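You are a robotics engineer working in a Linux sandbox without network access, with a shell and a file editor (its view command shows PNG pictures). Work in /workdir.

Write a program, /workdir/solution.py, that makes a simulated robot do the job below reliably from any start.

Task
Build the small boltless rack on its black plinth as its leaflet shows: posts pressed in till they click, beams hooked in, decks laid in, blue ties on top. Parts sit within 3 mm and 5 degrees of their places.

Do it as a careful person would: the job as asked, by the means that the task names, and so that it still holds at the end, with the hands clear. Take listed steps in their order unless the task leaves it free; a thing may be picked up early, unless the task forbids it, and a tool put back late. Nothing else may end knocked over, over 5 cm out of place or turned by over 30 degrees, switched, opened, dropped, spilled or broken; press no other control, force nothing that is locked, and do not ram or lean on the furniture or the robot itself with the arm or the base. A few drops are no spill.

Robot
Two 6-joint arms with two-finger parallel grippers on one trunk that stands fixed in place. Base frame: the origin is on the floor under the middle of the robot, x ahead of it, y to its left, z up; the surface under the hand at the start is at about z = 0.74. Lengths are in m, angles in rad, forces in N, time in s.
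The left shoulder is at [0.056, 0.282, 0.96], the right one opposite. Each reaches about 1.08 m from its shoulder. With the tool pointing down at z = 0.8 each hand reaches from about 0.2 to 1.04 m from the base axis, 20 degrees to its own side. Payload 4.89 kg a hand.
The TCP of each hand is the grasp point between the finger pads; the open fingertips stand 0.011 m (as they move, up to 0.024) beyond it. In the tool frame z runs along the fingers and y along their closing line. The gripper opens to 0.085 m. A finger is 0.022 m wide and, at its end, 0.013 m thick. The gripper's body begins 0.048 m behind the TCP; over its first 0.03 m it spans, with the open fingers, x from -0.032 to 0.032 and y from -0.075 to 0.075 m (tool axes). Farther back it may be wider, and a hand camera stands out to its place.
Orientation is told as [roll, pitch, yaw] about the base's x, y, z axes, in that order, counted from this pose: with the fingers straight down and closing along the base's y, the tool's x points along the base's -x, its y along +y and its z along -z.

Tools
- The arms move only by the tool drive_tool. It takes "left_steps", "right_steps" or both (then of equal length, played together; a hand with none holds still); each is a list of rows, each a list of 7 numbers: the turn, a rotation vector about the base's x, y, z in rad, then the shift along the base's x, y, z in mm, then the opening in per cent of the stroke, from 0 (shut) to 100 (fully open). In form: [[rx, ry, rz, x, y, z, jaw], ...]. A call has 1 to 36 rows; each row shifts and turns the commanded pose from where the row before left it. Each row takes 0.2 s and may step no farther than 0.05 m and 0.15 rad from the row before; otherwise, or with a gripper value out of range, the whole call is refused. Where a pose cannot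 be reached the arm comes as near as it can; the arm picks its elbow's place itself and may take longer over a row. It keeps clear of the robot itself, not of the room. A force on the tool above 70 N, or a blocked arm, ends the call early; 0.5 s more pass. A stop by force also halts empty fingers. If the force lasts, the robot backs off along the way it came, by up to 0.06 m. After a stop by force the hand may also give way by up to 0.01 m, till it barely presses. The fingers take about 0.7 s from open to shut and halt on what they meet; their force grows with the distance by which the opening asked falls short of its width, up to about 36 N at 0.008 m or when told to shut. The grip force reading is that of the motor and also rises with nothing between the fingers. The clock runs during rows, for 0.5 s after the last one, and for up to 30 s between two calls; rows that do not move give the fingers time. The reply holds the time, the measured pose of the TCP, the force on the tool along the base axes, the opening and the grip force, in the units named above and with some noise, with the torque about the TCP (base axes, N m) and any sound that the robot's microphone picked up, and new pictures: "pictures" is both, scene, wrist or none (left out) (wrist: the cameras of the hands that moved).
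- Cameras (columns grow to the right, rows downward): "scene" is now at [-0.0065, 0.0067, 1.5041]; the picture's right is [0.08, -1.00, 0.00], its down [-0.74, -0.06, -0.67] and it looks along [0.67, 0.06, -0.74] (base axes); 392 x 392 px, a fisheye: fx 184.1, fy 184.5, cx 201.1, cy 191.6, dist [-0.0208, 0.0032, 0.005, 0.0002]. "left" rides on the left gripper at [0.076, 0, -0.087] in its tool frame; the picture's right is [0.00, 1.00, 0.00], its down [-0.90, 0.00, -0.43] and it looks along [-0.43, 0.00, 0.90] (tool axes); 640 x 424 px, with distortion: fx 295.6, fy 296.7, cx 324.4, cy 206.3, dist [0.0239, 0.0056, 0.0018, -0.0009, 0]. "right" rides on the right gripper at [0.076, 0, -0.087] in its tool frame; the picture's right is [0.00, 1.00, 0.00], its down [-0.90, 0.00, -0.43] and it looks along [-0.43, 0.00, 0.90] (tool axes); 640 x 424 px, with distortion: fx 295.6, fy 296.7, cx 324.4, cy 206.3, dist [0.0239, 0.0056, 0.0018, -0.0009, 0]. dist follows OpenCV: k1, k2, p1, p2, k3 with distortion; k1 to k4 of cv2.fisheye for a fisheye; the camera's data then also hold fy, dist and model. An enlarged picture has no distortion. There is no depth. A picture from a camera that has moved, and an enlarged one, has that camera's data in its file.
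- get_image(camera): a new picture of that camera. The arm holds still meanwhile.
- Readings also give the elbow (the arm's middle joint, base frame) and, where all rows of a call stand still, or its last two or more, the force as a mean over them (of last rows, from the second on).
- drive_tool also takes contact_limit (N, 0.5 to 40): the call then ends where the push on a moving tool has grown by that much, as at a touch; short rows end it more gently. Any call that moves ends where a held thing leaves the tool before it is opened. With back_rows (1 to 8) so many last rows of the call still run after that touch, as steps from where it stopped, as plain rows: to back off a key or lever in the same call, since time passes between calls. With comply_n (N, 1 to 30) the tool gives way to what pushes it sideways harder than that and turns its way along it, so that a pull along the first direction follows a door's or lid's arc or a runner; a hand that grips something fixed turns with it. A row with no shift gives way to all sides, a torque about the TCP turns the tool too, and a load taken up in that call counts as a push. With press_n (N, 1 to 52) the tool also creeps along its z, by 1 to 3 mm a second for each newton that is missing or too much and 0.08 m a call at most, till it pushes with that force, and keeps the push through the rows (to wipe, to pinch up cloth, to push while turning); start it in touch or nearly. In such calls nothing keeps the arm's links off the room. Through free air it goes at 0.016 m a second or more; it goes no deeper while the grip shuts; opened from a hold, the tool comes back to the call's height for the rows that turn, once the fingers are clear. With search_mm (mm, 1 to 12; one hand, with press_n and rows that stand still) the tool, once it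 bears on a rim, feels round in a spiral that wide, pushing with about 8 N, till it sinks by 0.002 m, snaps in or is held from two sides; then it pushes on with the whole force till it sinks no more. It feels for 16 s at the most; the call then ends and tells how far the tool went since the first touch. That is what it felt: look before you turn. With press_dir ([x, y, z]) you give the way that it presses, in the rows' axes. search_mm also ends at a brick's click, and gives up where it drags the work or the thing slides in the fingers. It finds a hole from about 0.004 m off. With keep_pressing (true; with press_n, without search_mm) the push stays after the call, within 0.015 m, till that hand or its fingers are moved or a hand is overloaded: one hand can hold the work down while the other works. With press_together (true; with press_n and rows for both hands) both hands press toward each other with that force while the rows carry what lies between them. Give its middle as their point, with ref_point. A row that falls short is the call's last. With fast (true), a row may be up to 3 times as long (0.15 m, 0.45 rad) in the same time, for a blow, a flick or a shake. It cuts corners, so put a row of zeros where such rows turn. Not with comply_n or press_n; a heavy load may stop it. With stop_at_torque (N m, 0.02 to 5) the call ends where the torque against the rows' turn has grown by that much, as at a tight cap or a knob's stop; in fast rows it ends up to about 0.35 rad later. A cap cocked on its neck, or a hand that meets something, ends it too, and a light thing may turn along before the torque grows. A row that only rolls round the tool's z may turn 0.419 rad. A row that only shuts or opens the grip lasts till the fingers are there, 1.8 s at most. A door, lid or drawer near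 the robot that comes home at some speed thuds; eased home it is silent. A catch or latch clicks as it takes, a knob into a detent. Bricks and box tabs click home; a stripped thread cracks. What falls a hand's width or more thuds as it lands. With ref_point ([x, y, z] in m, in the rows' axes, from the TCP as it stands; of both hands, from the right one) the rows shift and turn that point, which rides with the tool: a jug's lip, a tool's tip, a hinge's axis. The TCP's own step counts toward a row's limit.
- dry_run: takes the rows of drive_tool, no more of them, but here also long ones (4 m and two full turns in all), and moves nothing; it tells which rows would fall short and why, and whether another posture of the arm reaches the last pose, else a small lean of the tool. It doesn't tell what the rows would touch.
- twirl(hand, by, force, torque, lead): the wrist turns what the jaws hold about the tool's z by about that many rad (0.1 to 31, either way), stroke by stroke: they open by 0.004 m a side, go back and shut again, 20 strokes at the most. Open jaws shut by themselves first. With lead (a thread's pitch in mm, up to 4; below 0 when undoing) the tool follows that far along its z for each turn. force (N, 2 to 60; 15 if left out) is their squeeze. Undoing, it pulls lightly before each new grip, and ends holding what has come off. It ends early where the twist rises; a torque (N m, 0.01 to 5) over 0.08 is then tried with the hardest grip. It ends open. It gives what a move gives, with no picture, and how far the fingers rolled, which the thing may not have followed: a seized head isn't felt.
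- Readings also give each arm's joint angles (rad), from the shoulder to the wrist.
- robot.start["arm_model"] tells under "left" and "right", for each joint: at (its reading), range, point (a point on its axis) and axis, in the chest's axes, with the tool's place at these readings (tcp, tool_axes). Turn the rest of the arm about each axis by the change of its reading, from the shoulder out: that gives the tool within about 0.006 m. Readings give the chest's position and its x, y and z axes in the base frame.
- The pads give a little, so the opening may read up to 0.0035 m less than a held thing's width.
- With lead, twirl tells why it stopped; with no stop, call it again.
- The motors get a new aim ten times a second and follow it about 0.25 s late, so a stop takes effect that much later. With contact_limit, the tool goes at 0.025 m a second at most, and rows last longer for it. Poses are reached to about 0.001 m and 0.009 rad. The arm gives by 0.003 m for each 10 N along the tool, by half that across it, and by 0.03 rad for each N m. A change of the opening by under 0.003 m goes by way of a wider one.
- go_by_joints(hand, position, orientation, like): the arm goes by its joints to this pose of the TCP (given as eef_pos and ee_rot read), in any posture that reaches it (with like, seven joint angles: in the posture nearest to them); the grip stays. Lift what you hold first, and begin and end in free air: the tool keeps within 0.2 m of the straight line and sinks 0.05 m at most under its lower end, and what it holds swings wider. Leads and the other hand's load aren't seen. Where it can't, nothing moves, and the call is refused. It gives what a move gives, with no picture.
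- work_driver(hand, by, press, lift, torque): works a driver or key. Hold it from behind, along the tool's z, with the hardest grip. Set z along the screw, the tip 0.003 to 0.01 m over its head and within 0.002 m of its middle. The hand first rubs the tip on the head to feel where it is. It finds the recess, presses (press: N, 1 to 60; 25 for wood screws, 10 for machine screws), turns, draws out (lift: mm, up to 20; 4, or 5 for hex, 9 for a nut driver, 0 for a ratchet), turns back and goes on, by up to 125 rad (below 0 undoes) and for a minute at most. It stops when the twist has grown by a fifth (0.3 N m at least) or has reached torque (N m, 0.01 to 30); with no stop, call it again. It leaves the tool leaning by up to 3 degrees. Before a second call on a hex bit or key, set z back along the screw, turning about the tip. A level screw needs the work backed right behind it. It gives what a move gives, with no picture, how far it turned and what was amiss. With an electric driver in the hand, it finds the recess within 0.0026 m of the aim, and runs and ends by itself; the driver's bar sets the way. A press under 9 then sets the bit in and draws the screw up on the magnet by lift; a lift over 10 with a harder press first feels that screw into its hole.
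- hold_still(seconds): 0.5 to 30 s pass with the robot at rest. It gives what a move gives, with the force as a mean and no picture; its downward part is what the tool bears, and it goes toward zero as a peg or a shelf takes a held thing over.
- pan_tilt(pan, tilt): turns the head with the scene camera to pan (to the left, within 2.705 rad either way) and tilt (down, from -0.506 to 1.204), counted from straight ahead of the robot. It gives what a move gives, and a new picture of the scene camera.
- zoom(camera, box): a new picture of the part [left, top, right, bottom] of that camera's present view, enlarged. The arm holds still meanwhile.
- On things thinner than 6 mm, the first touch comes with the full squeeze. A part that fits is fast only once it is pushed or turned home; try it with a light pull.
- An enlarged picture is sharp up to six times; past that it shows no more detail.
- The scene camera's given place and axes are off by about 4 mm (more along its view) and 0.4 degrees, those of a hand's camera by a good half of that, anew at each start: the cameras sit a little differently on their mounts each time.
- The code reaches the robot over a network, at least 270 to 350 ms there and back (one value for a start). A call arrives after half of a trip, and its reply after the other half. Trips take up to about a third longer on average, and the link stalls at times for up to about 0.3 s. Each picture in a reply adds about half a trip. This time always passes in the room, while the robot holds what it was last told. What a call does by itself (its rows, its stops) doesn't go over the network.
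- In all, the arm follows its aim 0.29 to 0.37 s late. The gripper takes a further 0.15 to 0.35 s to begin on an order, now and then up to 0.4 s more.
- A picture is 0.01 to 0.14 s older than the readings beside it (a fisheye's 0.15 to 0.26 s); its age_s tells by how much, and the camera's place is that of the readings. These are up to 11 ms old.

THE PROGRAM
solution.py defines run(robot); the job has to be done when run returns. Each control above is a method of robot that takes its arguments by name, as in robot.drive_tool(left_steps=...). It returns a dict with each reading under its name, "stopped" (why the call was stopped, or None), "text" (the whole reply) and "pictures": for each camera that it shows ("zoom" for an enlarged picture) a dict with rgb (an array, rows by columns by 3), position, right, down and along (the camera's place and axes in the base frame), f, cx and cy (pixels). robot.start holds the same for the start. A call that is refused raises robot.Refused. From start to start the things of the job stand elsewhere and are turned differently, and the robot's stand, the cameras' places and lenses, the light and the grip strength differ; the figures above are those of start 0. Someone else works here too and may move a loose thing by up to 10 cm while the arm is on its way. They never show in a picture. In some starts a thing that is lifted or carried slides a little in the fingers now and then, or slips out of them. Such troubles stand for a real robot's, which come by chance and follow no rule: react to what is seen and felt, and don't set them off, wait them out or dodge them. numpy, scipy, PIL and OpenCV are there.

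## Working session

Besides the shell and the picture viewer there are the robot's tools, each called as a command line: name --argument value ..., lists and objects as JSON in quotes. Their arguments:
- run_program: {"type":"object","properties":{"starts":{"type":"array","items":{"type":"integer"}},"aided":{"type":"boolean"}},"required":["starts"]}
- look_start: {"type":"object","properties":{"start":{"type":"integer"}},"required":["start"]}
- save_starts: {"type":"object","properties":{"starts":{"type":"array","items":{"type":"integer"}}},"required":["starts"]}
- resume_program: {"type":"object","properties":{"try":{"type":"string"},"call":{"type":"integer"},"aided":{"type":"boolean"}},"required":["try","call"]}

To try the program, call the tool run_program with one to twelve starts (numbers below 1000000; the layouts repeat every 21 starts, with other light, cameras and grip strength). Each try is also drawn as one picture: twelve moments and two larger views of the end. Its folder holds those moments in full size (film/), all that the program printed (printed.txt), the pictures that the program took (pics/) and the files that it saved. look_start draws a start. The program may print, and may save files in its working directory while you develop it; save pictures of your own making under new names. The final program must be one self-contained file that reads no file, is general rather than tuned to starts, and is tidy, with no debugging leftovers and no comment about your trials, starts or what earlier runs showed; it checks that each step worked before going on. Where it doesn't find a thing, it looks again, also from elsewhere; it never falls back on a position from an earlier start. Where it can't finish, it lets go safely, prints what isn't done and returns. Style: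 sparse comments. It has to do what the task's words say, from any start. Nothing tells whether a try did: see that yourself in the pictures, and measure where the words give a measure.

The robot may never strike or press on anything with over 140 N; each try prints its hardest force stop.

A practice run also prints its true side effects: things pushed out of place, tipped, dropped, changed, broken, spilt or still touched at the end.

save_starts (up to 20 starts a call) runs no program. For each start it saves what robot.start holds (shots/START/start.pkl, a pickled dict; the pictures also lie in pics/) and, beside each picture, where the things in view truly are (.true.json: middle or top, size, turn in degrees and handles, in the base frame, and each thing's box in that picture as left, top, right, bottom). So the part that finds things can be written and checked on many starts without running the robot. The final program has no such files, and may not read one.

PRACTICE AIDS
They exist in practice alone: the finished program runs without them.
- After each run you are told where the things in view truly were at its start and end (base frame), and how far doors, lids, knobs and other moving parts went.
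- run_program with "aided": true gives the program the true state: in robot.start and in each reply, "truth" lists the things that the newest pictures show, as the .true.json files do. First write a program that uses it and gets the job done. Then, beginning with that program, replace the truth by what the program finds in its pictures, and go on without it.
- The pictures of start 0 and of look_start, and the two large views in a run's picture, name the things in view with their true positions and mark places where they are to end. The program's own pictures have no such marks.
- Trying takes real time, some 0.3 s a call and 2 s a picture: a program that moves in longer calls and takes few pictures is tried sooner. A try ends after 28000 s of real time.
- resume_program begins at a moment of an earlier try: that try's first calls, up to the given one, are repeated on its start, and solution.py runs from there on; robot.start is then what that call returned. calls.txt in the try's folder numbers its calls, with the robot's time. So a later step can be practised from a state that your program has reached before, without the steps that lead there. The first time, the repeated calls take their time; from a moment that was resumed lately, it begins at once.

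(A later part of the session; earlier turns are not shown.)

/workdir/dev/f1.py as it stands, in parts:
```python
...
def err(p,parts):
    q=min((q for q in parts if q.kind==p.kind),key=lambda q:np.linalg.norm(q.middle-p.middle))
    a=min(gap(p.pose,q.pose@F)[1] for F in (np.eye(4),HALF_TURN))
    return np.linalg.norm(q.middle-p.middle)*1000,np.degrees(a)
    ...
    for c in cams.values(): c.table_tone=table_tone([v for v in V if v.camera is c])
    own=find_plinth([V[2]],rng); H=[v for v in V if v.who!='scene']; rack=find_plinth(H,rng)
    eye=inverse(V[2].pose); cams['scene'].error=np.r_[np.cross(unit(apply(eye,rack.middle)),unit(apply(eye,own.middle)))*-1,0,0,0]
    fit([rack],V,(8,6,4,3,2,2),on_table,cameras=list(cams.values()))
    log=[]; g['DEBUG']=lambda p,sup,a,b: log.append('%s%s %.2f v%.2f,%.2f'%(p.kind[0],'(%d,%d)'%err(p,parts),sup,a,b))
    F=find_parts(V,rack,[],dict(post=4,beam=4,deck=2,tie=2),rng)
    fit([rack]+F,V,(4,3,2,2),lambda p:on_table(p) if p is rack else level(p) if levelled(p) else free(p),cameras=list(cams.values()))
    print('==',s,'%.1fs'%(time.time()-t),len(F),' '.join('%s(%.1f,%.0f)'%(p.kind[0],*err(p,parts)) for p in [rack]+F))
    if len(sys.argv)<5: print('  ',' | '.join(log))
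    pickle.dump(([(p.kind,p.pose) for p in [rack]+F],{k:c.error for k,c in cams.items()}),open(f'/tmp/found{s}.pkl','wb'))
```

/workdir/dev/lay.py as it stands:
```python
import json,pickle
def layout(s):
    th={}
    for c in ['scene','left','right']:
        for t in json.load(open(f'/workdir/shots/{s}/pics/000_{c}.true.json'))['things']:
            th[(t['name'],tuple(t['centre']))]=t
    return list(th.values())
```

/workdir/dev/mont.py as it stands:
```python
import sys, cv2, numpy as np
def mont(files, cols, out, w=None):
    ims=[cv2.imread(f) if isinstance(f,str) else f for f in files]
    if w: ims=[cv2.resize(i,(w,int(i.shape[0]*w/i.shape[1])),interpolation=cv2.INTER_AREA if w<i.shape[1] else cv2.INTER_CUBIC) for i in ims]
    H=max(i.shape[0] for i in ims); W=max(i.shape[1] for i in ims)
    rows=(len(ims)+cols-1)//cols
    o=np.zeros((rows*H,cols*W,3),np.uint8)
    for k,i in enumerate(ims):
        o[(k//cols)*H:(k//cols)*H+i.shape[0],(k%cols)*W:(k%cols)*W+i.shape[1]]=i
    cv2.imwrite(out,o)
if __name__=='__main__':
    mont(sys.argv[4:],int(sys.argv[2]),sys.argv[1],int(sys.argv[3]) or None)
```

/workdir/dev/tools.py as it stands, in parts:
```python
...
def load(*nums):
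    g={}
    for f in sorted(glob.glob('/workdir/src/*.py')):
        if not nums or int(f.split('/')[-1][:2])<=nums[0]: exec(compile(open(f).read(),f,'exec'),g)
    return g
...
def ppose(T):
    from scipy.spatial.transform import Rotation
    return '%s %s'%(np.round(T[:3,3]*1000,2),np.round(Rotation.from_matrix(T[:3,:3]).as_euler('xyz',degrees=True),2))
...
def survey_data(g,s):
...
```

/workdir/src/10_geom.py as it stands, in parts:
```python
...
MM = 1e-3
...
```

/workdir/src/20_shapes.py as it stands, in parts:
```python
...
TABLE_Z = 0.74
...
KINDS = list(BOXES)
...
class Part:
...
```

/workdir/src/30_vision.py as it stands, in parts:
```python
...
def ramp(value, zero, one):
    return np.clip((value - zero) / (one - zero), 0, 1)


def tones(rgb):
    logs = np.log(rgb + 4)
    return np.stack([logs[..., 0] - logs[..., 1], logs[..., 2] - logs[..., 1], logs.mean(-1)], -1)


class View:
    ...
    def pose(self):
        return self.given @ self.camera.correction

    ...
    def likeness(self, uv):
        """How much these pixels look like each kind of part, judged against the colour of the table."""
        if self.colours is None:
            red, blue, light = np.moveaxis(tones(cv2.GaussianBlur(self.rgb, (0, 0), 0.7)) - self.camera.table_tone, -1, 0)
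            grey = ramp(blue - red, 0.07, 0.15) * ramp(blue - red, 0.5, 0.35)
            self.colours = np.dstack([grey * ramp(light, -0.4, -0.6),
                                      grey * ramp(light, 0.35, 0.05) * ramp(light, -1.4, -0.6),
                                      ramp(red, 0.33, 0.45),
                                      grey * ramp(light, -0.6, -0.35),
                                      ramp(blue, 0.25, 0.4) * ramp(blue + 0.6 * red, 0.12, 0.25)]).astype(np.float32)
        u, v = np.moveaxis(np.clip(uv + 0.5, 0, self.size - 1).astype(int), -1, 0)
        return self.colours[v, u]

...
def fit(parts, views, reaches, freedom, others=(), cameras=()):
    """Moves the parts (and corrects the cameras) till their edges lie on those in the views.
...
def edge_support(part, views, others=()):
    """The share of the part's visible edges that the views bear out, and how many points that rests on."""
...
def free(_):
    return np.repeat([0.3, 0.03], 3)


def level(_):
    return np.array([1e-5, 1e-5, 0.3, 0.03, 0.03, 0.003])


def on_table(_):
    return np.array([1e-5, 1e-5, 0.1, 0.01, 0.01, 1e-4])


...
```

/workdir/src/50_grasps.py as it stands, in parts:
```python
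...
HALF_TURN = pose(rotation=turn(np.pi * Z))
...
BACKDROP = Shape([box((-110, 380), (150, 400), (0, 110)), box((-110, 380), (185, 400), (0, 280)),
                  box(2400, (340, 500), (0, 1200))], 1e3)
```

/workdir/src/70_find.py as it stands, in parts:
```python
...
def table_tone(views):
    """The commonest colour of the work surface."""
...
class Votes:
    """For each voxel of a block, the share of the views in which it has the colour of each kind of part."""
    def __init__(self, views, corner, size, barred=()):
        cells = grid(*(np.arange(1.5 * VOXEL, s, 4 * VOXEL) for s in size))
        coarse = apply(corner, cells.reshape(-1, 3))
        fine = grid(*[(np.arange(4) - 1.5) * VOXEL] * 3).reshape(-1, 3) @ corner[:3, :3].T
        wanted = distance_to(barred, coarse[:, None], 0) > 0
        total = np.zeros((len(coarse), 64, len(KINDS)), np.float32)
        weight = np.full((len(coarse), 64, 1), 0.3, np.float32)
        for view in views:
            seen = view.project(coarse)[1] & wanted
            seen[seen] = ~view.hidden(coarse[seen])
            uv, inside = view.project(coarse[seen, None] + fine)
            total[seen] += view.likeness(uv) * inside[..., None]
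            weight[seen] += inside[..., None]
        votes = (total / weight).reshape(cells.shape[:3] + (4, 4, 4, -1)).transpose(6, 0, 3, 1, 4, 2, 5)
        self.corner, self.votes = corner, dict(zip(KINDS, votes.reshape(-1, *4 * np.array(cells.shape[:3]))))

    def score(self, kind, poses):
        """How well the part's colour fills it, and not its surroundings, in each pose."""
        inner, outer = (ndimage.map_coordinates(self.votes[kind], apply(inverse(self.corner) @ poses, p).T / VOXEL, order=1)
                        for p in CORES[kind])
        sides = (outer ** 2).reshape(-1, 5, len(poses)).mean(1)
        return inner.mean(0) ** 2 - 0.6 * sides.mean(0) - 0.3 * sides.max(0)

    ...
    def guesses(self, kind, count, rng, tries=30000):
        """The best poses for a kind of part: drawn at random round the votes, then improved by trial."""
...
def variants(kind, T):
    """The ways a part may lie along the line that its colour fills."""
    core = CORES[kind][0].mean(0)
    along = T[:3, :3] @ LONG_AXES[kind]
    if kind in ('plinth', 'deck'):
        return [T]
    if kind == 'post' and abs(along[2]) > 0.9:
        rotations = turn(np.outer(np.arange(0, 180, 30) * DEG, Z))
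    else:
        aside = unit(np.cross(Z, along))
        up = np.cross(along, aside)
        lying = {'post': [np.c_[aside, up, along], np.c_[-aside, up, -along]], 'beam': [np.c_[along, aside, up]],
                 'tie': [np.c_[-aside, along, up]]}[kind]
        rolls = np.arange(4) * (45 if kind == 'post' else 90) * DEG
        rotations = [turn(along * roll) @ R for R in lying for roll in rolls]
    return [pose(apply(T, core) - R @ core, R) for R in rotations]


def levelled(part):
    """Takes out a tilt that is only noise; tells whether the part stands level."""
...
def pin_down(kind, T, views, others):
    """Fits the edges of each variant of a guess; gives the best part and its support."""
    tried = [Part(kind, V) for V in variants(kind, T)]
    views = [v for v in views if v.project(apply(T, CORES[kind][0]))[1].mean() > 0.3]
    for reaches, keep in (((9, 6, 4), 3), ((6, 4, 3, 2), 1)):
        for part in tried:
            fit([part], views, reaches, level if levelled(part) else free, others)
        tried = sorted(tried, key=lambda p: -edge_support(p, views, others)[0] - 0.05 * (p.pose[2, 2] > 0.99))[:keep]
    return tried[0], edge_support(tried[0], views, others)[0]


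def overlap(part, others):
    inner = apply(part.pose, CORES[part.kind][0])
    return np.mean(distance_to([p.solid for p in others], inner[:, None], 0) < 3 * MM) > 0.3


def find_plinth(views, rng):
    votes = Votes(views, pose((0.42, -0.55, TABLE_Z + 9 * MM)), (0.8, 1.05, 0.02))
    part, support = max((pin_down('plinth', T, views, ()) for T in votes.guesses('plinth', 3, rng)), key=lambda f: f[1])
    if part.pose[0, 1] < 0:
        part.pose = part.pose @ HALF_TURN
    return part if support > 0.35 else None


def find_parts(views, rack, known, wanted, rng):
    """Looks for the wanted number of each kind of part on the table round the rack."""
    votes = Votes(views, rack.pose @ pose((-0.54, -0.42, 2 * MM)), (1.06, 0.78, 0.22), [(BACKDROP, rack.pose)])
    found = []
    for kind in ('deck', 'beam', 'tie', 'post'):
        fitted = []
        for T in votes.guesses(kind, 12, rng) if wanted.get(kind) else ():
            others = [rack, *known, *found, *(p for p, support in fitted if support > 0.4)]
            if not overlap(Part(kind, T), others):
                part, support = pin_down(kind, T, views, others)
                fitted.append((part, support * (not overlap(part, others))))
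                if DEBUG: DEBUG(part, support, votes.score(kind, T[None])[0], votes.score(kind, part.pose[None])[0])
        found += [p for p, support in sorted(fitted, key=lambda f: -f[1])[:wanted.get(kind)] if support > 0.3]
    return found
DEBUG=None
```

```bash
cd /workdir/dev; cat > f4.py <<'E'
from tools import *
g=load(70); globals().update(g)
rng=np.random.default_rng(0)
for s in (21,24):
    V,cams,parts,tr=survey_data(g,s); V=V[4:]
    for c in cams.values(): c.table_tone=table_tone([v for v in V if v.camera is c])
    views=[V[2]]; votes = Votes(views, pose((0.42, -0.55, TABLE_Z + 9 * MM)), (0.8, 1.05, 0.02))
    for T in votes.guesses('plinth',3,rng):
        p,sup=pin_down('plinth',T,views,()); print(ppose(T),votes.score('plinth',T[None]),ppose(p.pose),sup)
    print(ppose(parts[[p.kind for p in parts].index('plinth')].pose))
for s in (29,37):
    V,cams,parts,tr=survey_data(g,s); V=V[4:]; F,E=pickle.load(open(f'/tmp/found{s}.pkl','rb')); F=[Part(*f) for f in F]
    for k,c in cams.items(): c.table_tone=table_tone([v for v in V if v.camera is c]); c.error=E[k]; print(k,c.error*1000)
    own=[]
    for v in V:
        c=copy.copy(v.camera); c.expected=c.error; c.spread=np.repeat([0.002,0.002],3); v.camera=c; own.append(c)
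    s0=[edge_support(p,V,F)[0] for p in F]
    fit(F,V,(3,2,2,1.5,1.5,1.5),lambda p:on_table(p) if p.kind=='plinth' else level(p) if levelled(p) else free(p),cameras=own)
    for v in V: print(v.who,(v.camera.error-v.camera.expected)*1000)
    print(np.array(s0),np.array([edge_support(p,V,F)[0] for p in F]),sep='\n')
    for p in F:
        q=min((q for q in parts if q.kind==p.kind),key=lambda q:np.linalg.norm(q.middle-p.middle)); print(p.kind,(p.middle-q.middle)*1000,end='; ')
    print()
E
python3 f4.py
```

```text
[868.73 -59.08 740.  ] [ 0.    0.   89.92] [0.445] [882.8  -61.69 728.13] [ 0.  -0.  87.1] 0.5325353627027343
[879.73 -61.45 740.  ] [   0.      0.   -118.08] [0.17] [878.21 -64.12 739.05] [  -0.      0.   -117.23] 0.0820471334876962
[875.92 -67.08 740.  ] [  0.     0.   -67.56] [0.168] [874.96 -72.65 739.57] [ -0.    0.  -68.6] 0.10284143324824119
[898. -72. 738.] [  0.   0. -93.]
[764.57  24.56 740.  ] [   0.      0.   -134.61] [0.484] [764.16  23.82 735.99] [  -0.      0.   -134.06] 0.5406325849708823
[759.91  31.61 740.  ] [ 0.    0.   60.86] [0.207] [760.17  30.46 739.19] [-0.    0.   60.52] 0.1110281845859792
[754.22  33.97 740.  ] [   0.      0.   -148.49] [0.19] [757.82  33.54 740.75] [   0.      0.   -146.69] 0.11978553730909544
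[764.  16. 738.] [   0.    0. -134.]
scene [-7.374  6.063  3.772 -5.141 -3.521 -0.279]
left [ 2.289  1.536  3.056  1.064  1.7   -1.754]
right [-2.244 -1.218  3.921 -0.194  0.5   -0.5  ]
left [-1.157 -0.22  -1.446  0.589 -0.251 -1.989]
right [-0.725 -1.116 -1.159  0.256 -0.395 -1.803]
scene [ 0.267  0.355 -0.844 -0.06   0.435 -0.472]
scene [ 0.573 -0.    -0.524 -0.066  0.442 -0.207]
scene [ 0.522  0.505 -0.535 -0.441  0.672 -0.154]
left [-0.449  0.339  0.42   0.376  0.035  0.676]
left [-0.834 -0.39  -0.239  1.071 -0.158 -0.146]
left [ 0.179 -0.018  1.076 -0.544 -0.283  0.585]
right [-0.139  0.514 -1.269 -0.366  0.527  0.789]
right [-1.408  0.153 -0.844 -1.503 -1.33  -0.127]
[0.545 0.601 0.595 0.667 0.643 0.562 0.532 0.603 0.569 0.529 0.486 0.508 0.449]
[0.572 0.638 0.623 0.694 0.682 0.572 0.532 0.61  0.578 0.536 0.505 0.516 0.455]
plinth [ 0.801 -0.912 -1.583]; deck [-1.049 -2.022 -1.985]; deck [-2.116 -0.636 -1.473]; beam [ 0.782  0.452 -1.298]; beam [-0.323  0.153 -1.388]; beam [-0.898 -0.452 -1.451]; beam [-0.586 -0.294 -1.852]; tie [ 0.828 -0.599 -1.908]; tie [ 1.086  0.018 -1.991]; post [ 3.438 -0.601 -2.947]; post [ 1.764 -1.582 -3.898]; post [ 2.804 -0.937 -2.205]; post [ 0.673 -0.292 -1.613]; 
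scene [ 1.898  3.129 -4.006  4.895 -3.935 -2.935]
left [-1.894  1.92  -3.058 -1.243 -1.363 -1.462]
right [ 1.536  0.504 -2.109  0.032 -1.012  3.425]
left [ 1.075  1.054  1.335 -1.137  1.087  0.532]
right [ 0.19   0.039  1.144  0.352  0.86  -0.519]
scene [-0.324 -0.009  0.458 -0.056 -0.487  0.016]
scene [ 0.18  -0.212  0.239 -0.052 -0.024  0.239]
scene [ 0.619 -0.102  0.274  0.167  0.581  1.031]
left [ 1.371  0.102 -0.097  0.347  0.685 -1.028]
left [ 1.254  0.042 -0.869  0.136  0.829 -0.698]
left [-0.255  0.57   0.666 -0.739  0.792 -1.146]
right [ 0.368 -1.006  0.12   0.755  0.029 -0.455]
right [-0.17  -0.171 -0.004  0.48   0.69  -0.18 ]
[0.571 0.668 0.656 0.6   0.59  0.551 0.454 0.636 0.522 0.552 0.524 0.493 0.477]
[0.582 0.689 0.668 0.609 0.59  0.553 0.46  0.654 0.533 0.566 0.542 0.503 0.498]
plinth [1.261 0.157 3.255]; deck [ 1.914 -0.122  2.323]; deck [2.191 0.574 2.925]; beam [ 0.192 -0.003  2.222]; beam [ 0.119 -0.421  2.142]; beam [ 0.178 -0.122  2.103]; beam [0.856 0.119 1.087]; tie [ 0.491 -0.345  1.341]; tie [0.125 0.788 1.679]; post [1.055 1.216 1.414]; post [-0.222  1.047  1.627]; post [0.182 0.564 2.21 ]; post [-0.254  0.536  1.455]; 
```

```bash
cd /workdir/dev; cat > f4.py <<'E'
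from tools import *
g=load(70); globals().update(g)
rng=np.random.default_rng(0)
ims=[]
for s in (21,24):
    V,cams,parts,tr=survey_data(g,s); V=V[4:]
    for c in cams.values(): c.table_tone=table_tone([v for v in V if v.camera is c])
    views=[v for v in V if v.who!='scene']; votes = Votes(views, pose((0.42, -0.55, TABLE_Z + 9 * MM)), (0.8, 1.05, 0.02))
    for i in range(3):
      for T in votes.guesses('plinth',3,rng):
        p,sup=pin_down('plinth',T,views,()); print(ppose(T),votes.score('plinth',T[None]),ppose(p.pose),sup)
    print(ppose(parts[[p.kind for p in parts].index('plinth')].pose))
    ims.append((votes.votes['plinth'][::-1,::-1,1]*255).astype(np.uint8))
mont([cv2.cvtColor(i,cv2.COLOR_GRAY2BGR) for i in ims],2,'m.png',500)
E
python3 f4.py; python3 - <<'E'
import json,glob
print({t['foot_top_z'][0] for f in glob.glob('/workdir/shots/*/pics/000_scene.true.json') for t in json.load(open(f))['things'] if 'plinth' in t['name']})
E
```

```text
[898.66 -72.34 740.  ] [ 0.    0.   87.01] [0.746] [896.69 -72.78 739.58] [ 0.   -0.   86.79] 0.2869795717994826
[912.53 -77.23 740.  ] [ 0.    0.   98.39] [0.268] [912.14 -75.22 739.44] [-0.   -0.   96.18] 0.10372952288649674
[909.98 -73.99 740.  ] [   0.      0.   -118.79] [0.196] [909.98 -74.36 740.3 ] [   0.     -0.   -118.52] 0.07003269966409899
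[898.64 -72.16 740.  ] [ 0.    0.   87.12] [0.746] [896.7  -72.78 739.57] [ 0.   -0.   86.79] 0.2862477664570725
[912.35 -77.32 740.  ] [ 0.    0.   98.33] [0.268] [911.54 -75.17 739.42] [-0.   -0.   95.85] 0.10530432471291316
[914.56 -65.42 740.  ] [   0.      0.   -106.56] [0.248] [914.38 -66.44 740.58] [   0.    -0.  -105.7] 0.08890193749508371
[898.5 -72.1 740. ] [ 0.   0.  87.2] [0.745] [896.7  -72.78 739.58] [ 0.   -0.   86.79] 0.28625274106139914
[912.8  -77.34 740.  ] [  0.     0.   -81.55] [0.267] [913.05 -75.64 739.05] [  0.     0.   -83.14] 0.09720774129931063
[881.99 -74.6  740.  ] [   0.      0.   -108.39] [0.194] [881.24 -72.9  743.84] [  -0.      0.   -107.75] 0.09135398607363189
[898. -72. 738.] [  0.   0. -93.]
[760.99  15.08 740.  ] [ 0.    0.   45.15] [0.486] [766.23  15.47 738.35] [-0.  -0.  45.7] 0.2777176376304327
[754.61  27.98 740.  ] [   0.      0.   -122.28] [0.217] [754.4   29.29 742.44] [  -0.      0.   -124.14] 0.10815742014573941
[769.48   3.93 740.  ] [ 0.    0.   21.66] [0.165] [770.03   3.7  741.18] [ 0.   -0.   21.13] 0.08297720730302999
[761.28  15.18 740.  ] [   0.      0.   -134.83] [0.486] [766.24  15.48 738.35] [   0.      0.   -134.31] 0.27781048970689776
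[769.57   3.6  740.  ] [ 0.    0.   21.57] [0.165] [770.41   3.79 740.86] [ 0.   -0.   21.14] 0.08319576028328492
[756.45  24.88 740.  ] [   0.      0.   -160.05] [0.158] [756.52  26.4  741.9 ] [   0.     -0.   -158.84] 0.07059892628707015
[761.    15.28 740.  ] [ 0.    0.   45.24] [0.486] [766.23  15.48 738.33] [-0.  -0.  45.7] 0.2778197894654653
[769.36   3.46 740.  ] [   0.      0.   -158.62] [0.165] [769.48   3.43 740.75] [  -0.     -0.   -159.14] 0.08140844196318008
[756.18  24.76 740.  ] [ 0.    0.   19.99] [0.158] [756.11  26.18 741.32] [-0.   -0.   21.12] 0.0708077570501328
[764.  16. 738.] [   0.    0. -134.]
{0.74}
```

```bash
cd /workdir; python3 - <<'E'
s=open('src/70_find.py').read()
s=s[:s.index('def find_plinth')]+'''def find_plinth(views, rng):
    votes = Votes(views, pose((0.42, -0.55, TABLE_Z + 9 * MM)), (0.8, 1.05, 0.02))
    T = votes.guesses('plinth', 1, rng)
    if votes.score('plinth', T)[0] < 0.3:
        return None
    return Part('plinth', T[0] @ (HALF_TURN if T[0, 0, 1] < 0 else np.eye(4)))


def find_parts(views, rack, known, wanted, rng):
    """Looks for the wanted number of each kind of part on the table round the rack."""
    votes = Votes(views, rack.pose @ pose((-0.54, -0.42, 2 * MM)), (1.06, 0.78, 0.22), [(BACKDROP, rack.pose)])
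    found = [rack, *known]
    for kind in ('deck', 'beam', 'tie', 'post'):
        merits, enough = {}, len(found) + wanted.count(kind)
        for T in votes.guesses(kind, 14, rng) if kind in wanted else ():
            sure = found + [p for p in merits if merits[p] > 0.62]
            if len(sure) < enough and not overlap(Part(kind, T), sure):
                part, support = pin_down(kind, T, views, sure)
                if not overlap(part, sure):
                    merits[part] = support + 0.5 * min(votes.score(kind, part.pose[None])[0], 0.5)
                    if DEBUG: DEBUG(part, merits[part], votes.score(kind, T[None])[0], votes.score(kind, part.pose[None])[0])
        for part in sorted(merits, key=merits.get, reverse=True):
            if merits[part] > 0.5 and len(found) < enough and not overlap(part, found):
                found.append(part)
    return found[1 + len(known):]
DEBUG=None
'''
s=s.replace("    if kind in ('plinth', 'deck'):\n        return [T]","    if kind == 'deck':\n        return [T]")
open('src/70_find.py','w').write(s)
s=open('dev/f1.py').read()
s=s.replace("dict(post=4,beam=4,deck=2,tie=2)","['post','beam']*4+['deck','tie']*2").replace("if len(sys.argv)<5: ","")
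s=s.replace("'%s%s %.2f v%.2f,%.2f'%(p.kind[0],'(%d,%d)'%err(p,parts),sup,a,b)","'%s%s %.2f'%(p.kind[0],'(%d,%d)'%err(p,parts),sup)").replace("' | '.join(log)","' '.join(log)")
s=s.replace("print('==',s,'%.1fs'%(time.time()-t),len(F),' '.join('%s(%.1f,%.0f)'%(p.kind[0],*err(p,parts)) for p in [rack]+F))","print('==',s,'%.1fs'%(time.time()-t),len(F),'max %.1f'%max(err(p,parts)[0] for p in F),(np.mean([p.middle-min(parts,key=lambda q:np.linalg.norm(q.middle-p.middle)).middle for p in F],0)*1000).round(1))")
open('dev/f1.py','w').write(s)
E
cd dev;python3 f1.py $(seq 21 31) > /tmp/a & python3 f1.py $(seq 32 41) >/tmp/b; wait; cat /tmp/a /tmp/b
```

```text
== 21 30.9s 12 max 2.1 [0.5 0.5 0.6]
   d(1,0) 0.87 d(1,0) 0.83 b(1,0) 0.83 b(1,0) 0.79 b(1,0) 0.73 b(1,0) 0.76 t(1,0) 0.77 t(0,0) 0.79 p(1,0) 0.71 p(1,0) 0.70 p(1,0) 0.58 p(0,0) 0.61 p(284,40) 0.23 p(248,61) 0.19 p(260,29) 0.29 p(195,73) 0.21 p(276,33) 0.20 p(210,96) 0.01 p(194,137) 0.14 p(326,106) 0.17 p(242,90) 0.25 p(320,93) 0.33
== 22 20.4s 12 max 2.5 [-0.9  0.1  1.2]
   d(2,0) 0.84 d(2,0) 0.82 b(2,0) 0.84 b(2,0) 0.92 b(1,0) 0.76 b(1,0) 0.74 t(1,0) 0.70 t(1,0) 0.71 p(2,0) 0.63 p(3,0) 0.69 p(2,0) 0.69 p(1,0) 0.70
== 23 22.4s 12 max 2.7 [ 1.  -0.4  0.8]
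   d(2,0) 0.88 d(3,0) 0.88 b(2,0) 0.83 b(2,0) 0.78 b(2,0) 0.77 b(2,0) 0.75 t(0,0) 0.83 t(1,1) 0.65 p(1,1) 0.70 p(1,0) 0.64 p(1,1) 0.71 p(1,1) 0.64
== 24 23.9s 12 max 1.6 [-0.2  0.8  0. ]
   d(2,0) 0.84 d(1,0) 0.87 b(1,0) 0.77 b(1,0) 0.85 b(1,0) 0.84 b(1,0) 0.72 t(1,0) 0.78 t(1,0) 0.69 p(0,0) 0.74 p(1,1) 0.78 p(1,0) 0.65 p(1,1) 0.80
== 25 22.8s 12 max 3.2 [-0.7 -1.   1.4]
   d(2,0) 0.85 d(3,0) 0.88 b(1,0) 0.94 b(1,3) 0.91 b(2,0) 0.73 b(2,0) 0.75 t(1,0) 0.78 t(1,0) 0.75 p(1,1) 0.73 p(1,0) 0.66 p(2,0) 0.71 p(1,0) 0.74
== 26 23.6s 12 max 2.1 [-0.5 -0.2  0.7]
   d(1,0) 0.89 d(1,0) 0.89 b(0,0) 0.83 b(1,0) 0.80 b(0,0) 0.84 b(1,0) 0.85 t(0,0) 0.69 t(0,0) 0.77 p(0,0) 0.80 p(1,0) 0.79 p(1,0) 0.77 p(1,0) 0.73
== 32 26.6s 12 max 698.4 [-10.7 -22.7   8.1]
   d(2,0) 0.82 d(2,0) 0.82 b(1,0) 0.73 b(1,0) 0.79 b(2,0) 0.68 b(2,0) 0.62 t(1,0) 0.72 t(1,0) 0.73 p(1,0) 0.61 p(1,0) 0.70 p(1,0) 0.58 p(495,21) 0.51 p(17,0) 0.41 p(716,60) 0.47 p(553,46) 0.42 p(578,45) 0.44 p(608,45) 0.45 p(677,62) 0.53 p(705,53) 0.22 p(491,44) 0.42 p(713,42) 0.30 p(391,13) 0.21
== 33 34.5s 11 max 2.0 [-0.5 -0.3  1.2]
   d(2,0) 0.80 d(1,0) 0.68 b(1,0) 0.79 b(2,0) 0.73 b(2,0) 0.64 b(2,0) 0.68 t(1,0) 0.59 t(0,0) 0.68 t(26,5) 0.42 t(37,0) 0.28 t(491,107) 0.20 t(119,23) 0.23 t(497,157) 0.20 t(33,23) 0.12 t(32,20) 0.14 t(462,159) 0.19 t(201,28) 0.20 t(49,12) 0.14 t(498,77) 0.15 t(169,28) 0.18 p(1,0) 0.70 p(674,48) 0.44 p(1,0) 0.59 p(1,0) 0.48 p(0,1) 0.52 p(631,26) 0.07 p(166,124) 0.27 p(169,127) 0.24 p(127,95) 0.21 p(224,97) 0.15 p(648,95) 0.25 p(211,90) 0.23 p(643,107) 0.21 p(160,120) 0.23
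== 34 19.0s 12 max 2.3 [0.1 0.5 1. ]
   d(2,0) 0.84 d(2,0) 0.85 b(2,0) 0.87 b(2,0) 0.77 b(2,0) 0.91 b(2,0) 0.79 t(1,0) 0.82 t(1,0) 0.75 p(1,1) 0.76 p(0,0) 0.70 p(1,1) 0.69 p(1,1) 0.73
== 35 25.0s 12 max 2.8 [-0.4  0.3  1. ]
   d(2,0) 0.86 d(2,0) 0.85 b(1,0) 0.77 b(2,0) 0.76 b(2,0) 0.85 b(2,0) 0.73 t(1,0) 0.73 t(1,0) 0.72 p(1,0) 0.61 p(1,0) 0.55 p(0,0) 0.64 p(325,89) -0.11 p(343,129) 0.29 p(299,0) 0.06 p(346,94) 0.30 p(1,0) 0.53 p(345,52) -0.06 p(345,98) 0.26 p(347,127) 0.31 p(327,139) 0.31 p(326,95) 0.28 p(334,130) 0.11
== 36 26.8s 11 max 2.4 [-0.4 -0.5  1.2]
   d(2,0) 0.86 d(1,0) 0.93 b(1,0) 0.86 b(1,0) 0.75 b(1,0) 0.74 b(2,0) 0.73 t(2,0) 0.83 t(1,0) 0.72 p(2,0) 0.57 p(2,1) 0.54 p(1,0) 0.50 p(339,56) 0.15 p(1,0) 0.49 p(257,109) 0.21 p(297,88) 0.18 p(370,61) 0.16 p(300,57) 0.18 p(278,120) 0.16 p(280,112) 0.18 p(328,83) 0.08 p(234,94) 0.28 p(287,78) 0.16
== 37 37.0s 12 max 2.8 [0.8 0.2 0.5]
   d(2,0) 0.90 d(2,0) 0.90 b(1,0) 0.85 b(1,0) 0.83 b(0,0) 0.69 b(1,0) 0.80 t(1,0) 0.60 t(0,0) 0.73 t(17,0) 0.49 t(444,115) 0.27 t(438,161) 0.26 t(45,0) 0.34 t(444,78) 0.20 t(454,72) 0.17 t(311,171) 0.23 t(442,43) 0.17 t(437,71) 0.19 t(305,98) 0.20 t(317,60) 0.08 t(52,60) 0.10 p(0,0) 0.73 p(0,0) 0.77 p(1,0) 0.81 p(1,166) 0.74
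== 38 23.0s 12 max 2.0 [-1.2 -0.2  0.4]
   d(1,0) 0.80 d(2,0) 0.85 b(1,0) 0.86 b(0,0) 0.73 b(0,0) 0.76 b(0,0) 0.71 t(1,0) 0.82 t(1,0) 0.77 p(1,0) 0.75 p(1,1) 0.69 p(1,1) 0.70 p(1,0) 0.68
== 39 23.8s 12 max 2.0 [1.  0.3 0.5]
   d(1,0) 0.86 d(1,0) 0.92 b(1,0) 0.94 b(1,0) 0.82 b(1,0) 0.77 b(1,0) 0.78 t(1,0) 0.82 t(1,0) 0.80 p(1,1) 0.64 p(2,0) 0.83 p(1,0) 0.69 p(0,0) 0.70
== 40 27.6s 11 max 13.6 [-0.8 -0.1  2.5]
   d(2,0) 0.85 d(1,0) 0.91 b(1,0) 0.85 b(13,175) 0.79 b(1,0) 0.77 b(1,0) 0.71 t(0,0) 0.73 t(1,0) 0.76 p(2,2) 0.54 p(2,0) 0.56 p(1,0) 0.51 p(1,0) 0.48 p(201,136) 0.41 p(290,60) 0.12 p(202,131) 0.26 p(204,127) 0.21 p(377,64) 0.26 p(367,114) 0.39 p(426,9) 0.23 p(380,115) 0.41 p(189,102) 0.19 p(431,65) 0.37
== 41 21.7s 12 max 644.5 [-11.3 -15.5   8.4]
   d(2,0) 0.91 d(2,0) 0.92 b(2,0) 0.85 b(1,0) 0.73 b(1,0) 0.78 b(2,0) 0.74 t(1,0) 0.79 t(1,0) 0.77 p(0,1) 0.76 p(0,0) 0.74 p(1,0) 0.77 p(238,112) 0.42 p(345,106) 0.22 p(1,0) 0.51 p(417,45) 0.10 p(644,1) 0.53 p(346,128) 0.27 p(246,109) 0.31 p(633,0) 0.50 p(391,99) 0.15 p(634,0) 0.53 p(491,11) 0.50Traceback (most recent call last):
  File "/workdir/dev/f1.py", line 13, in <module>
    eye=inverse(V[2].pose); cams['scene'].error=np.r_[np.cross(unit(apply(eye,rack.middle)),unit(apply(eye,own.middle)))*-1,0,0,0]
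                                                                                                           ^^^^^^^^^^
AttributeError: 'NoneType' object has no attribute 'middle'
```

```bash
cd /workdir/dev; cat > f2.py <<'E'
from tools import *
g=load(70); globals().update(g)
ims=[]
for a in sys.argv[1:]:
    s,k=map(int,a.split(':'))
    V,cams,parts,tr=survey_data(g,s)
    for c in cams.values(): c.table_tone=table_tone([v for v in V[4:] if v.camera is c])
    v=V[k]; v.likeness(np.zeros((1,2))); L=v.colours
    t=tones(cv2.GaussianBlur(v.rgb,(0,0),0.7))-v.camera.table_tone
    ims+=[(255*(v.rgb[:,:,::-1]/255)**.7).astype(np.uint8),(255*L[...,[0,1,3]]).astype(np.uint8),np.dstack([np.clip(128+(t[...,1]-t[...,0])*500,0,255)]*3).astype(np.uint8)]
mont([i[:300] for i in ims],3,'m.png',560)
E
python3 f2.py 32:9 33:9 36:9 40:9 40:11
```

```text
(no output)
```

View /workdir/dev/m.png

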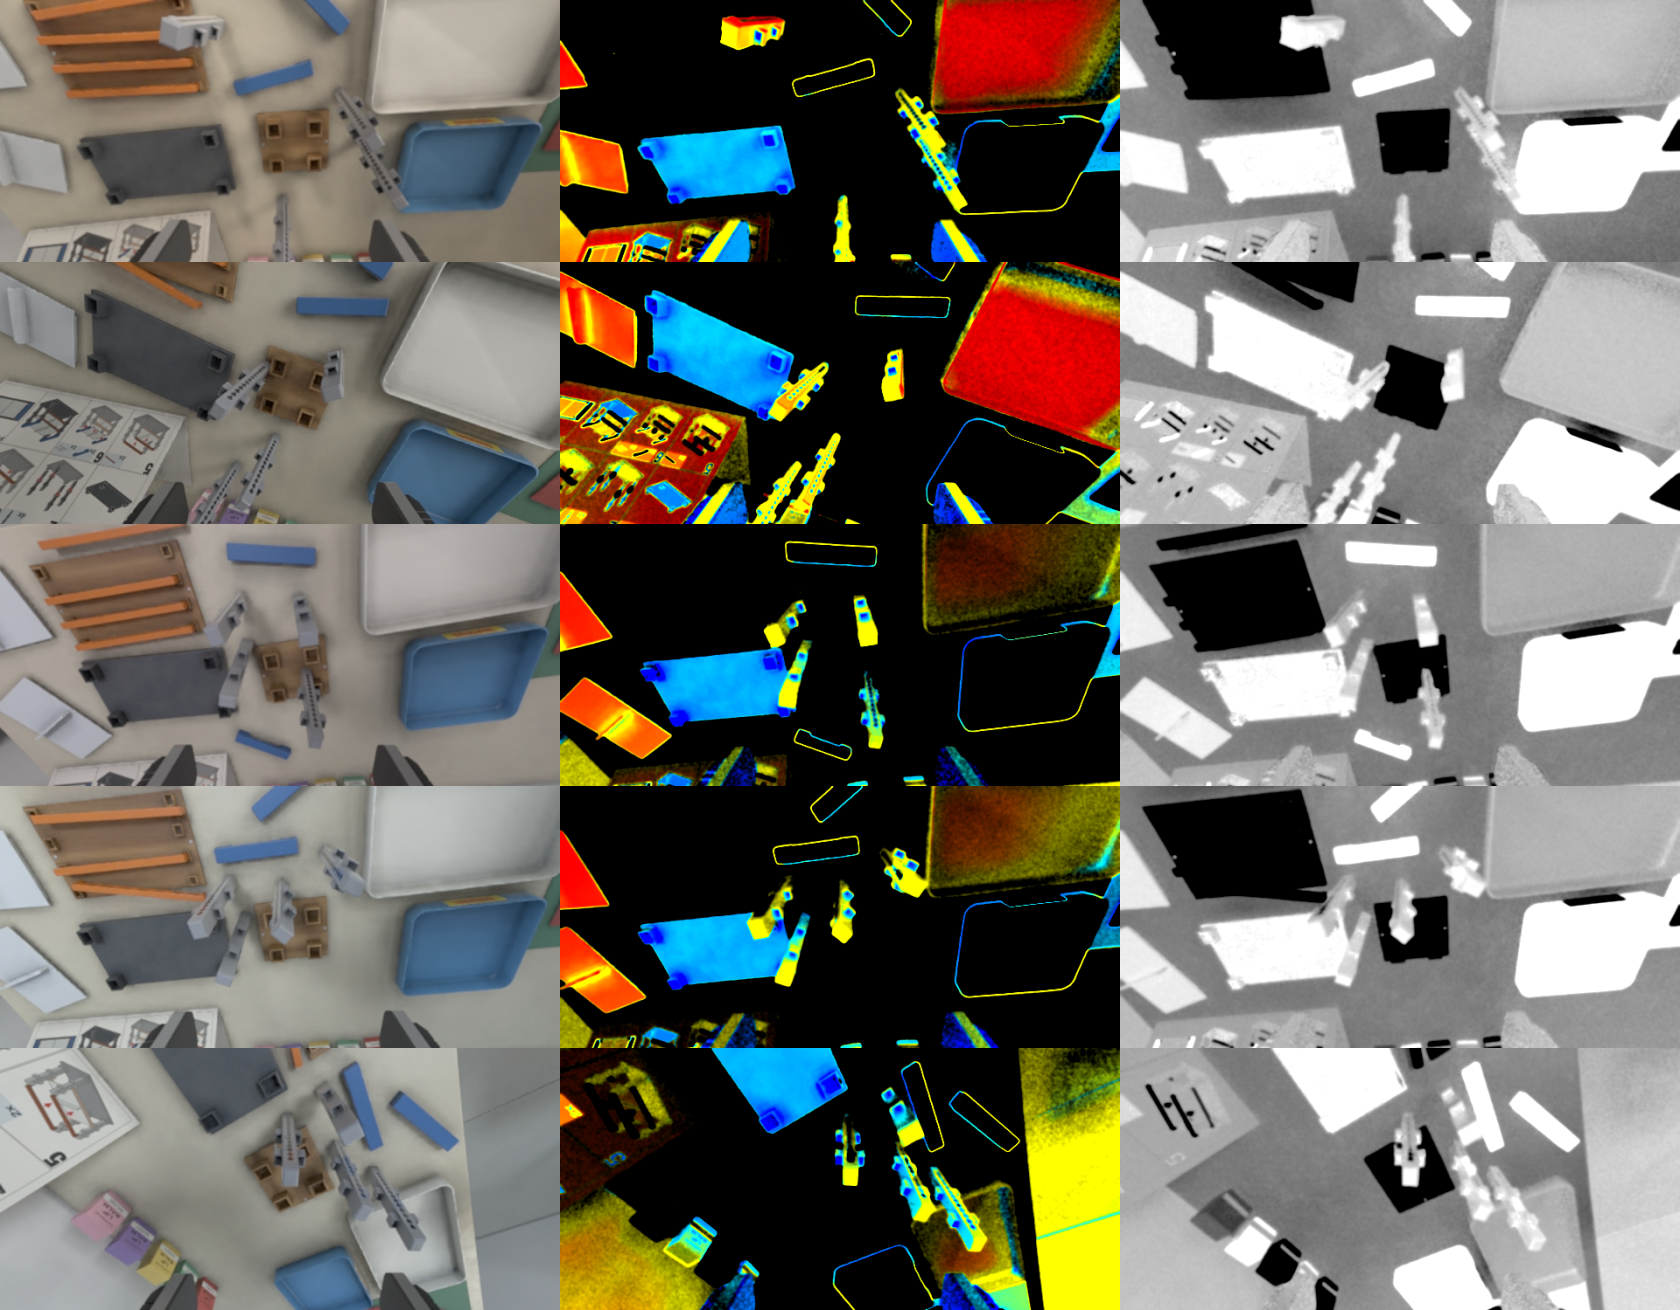

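```bash
cd /workdir; python3 - <<'E'
s=open('src/30_vision.py').read()
a=s.index("            grey = ramp("); b=s.index("        u, v = np.moveaxis(np.clip(uv")
s=s[:a]+'''            grey = ramp(blue - red, 0.03, 0.1) * ramp(blue - red, 0.5, 0.35)
            cool = grey * ramp(blue - red, 0.07, 0.15)
            self.colours = np.dstack([cool * ramp(light, -0.4, -0.6),
                                      grey * ramp(light, 0.35, 0.05) * ramp(light, -1.4, -0.6),
                                      ramp(red, 0.33, 0.45),
                                      cool * ramp(light, -0.6, -0.35),
                                      ramp(blue, 0.25, 0.4) * ramp(blue + 0.6 * red, 0.12, 0.25),
                                      ramp(np.hypot(red, blue), 0.08, 0.04) * ramp(light, -0.8, -0.5)]).astype(np.float32)
'''+s[b:]
s=s.replace("look like each kind of part, judged against the colour of the table.","look like each kind of part and, last, like the table.")
open('src/30_vision.py','w').write(s)
s=open('src/70_find.py').read()
s=s.replace("np.zeros((len(coarse), 64, len(KINDS)), np.float32)","np.zeros((len(coarse), 64, len(KINDS) + 1), np.float32)")
s=s.replace('''        self.corner, self.votes = corner, dict(zip(KINDS, votes.reshape(-1, *4 * np.array(cells.shape[:3]))))
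''','''        votes = votes.reshape(-1, *4 * np.array(cells.shape[:3]))
        self.corner, self.bare = corner, votes[-1, :, :, 0] > 0.55
        patches = np.argwhere(ndimage.binary_opening(self.bare, iterations=4))[:, ::-1]
        table = np.zeros(self.bare.shape, np.float32)
        if len(patches):
            cv2.fillConvexPoly(table, cv2.convexHull(patches), 1)
        self.votes = dict(zip(KINDS, votes * ndimage.maximum_filter(table, 7)[..., None]))
''')
s=s.replace("- 0.05 * (p.pose[2, 2] > 0.99)","- 0.1 * (p.pose[2, 2] > 0.99)")
open('src/70_find.py','w').write(s)
s=open('dev/f1.py').read()
s=s.replace("own=find_plinth([V[2]],rng)","own=find_plinth(V[2:5],rng)")
open('dev/f1.py','w').write(s)
E
cat > dev/f4.py <<'E'
from tools import *
g=load(70); globals().update(g)
ims=[]
for s in range(21,42):
    V,cams,parts,tr=survey_data(g,s); V=V[4:]; rack=[p for p in parts if p.kind=='plinth'][0]
    for c in cams.values(): c.table_tone=table_tone([v for v in V if v.camera is c])
    vt=Votes(V, rack.pose @ pose((-0.54, -0.42, 2 * MM)), (1.06, 0.78, 0.02), [(BACKDROP, rack.pose)])
    ims.append(np.dstack([vt.bare*255,vt.votes['post'][:,:,0]*255,(vt.votes['post'][:,:,0]>0)*100]).astype(np.uint8).transpose(1,0,2)[::-1])
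mont(ims,5,'m.png',320)
E
cd dev; python3 f4.py
```

```text
(no output)
```

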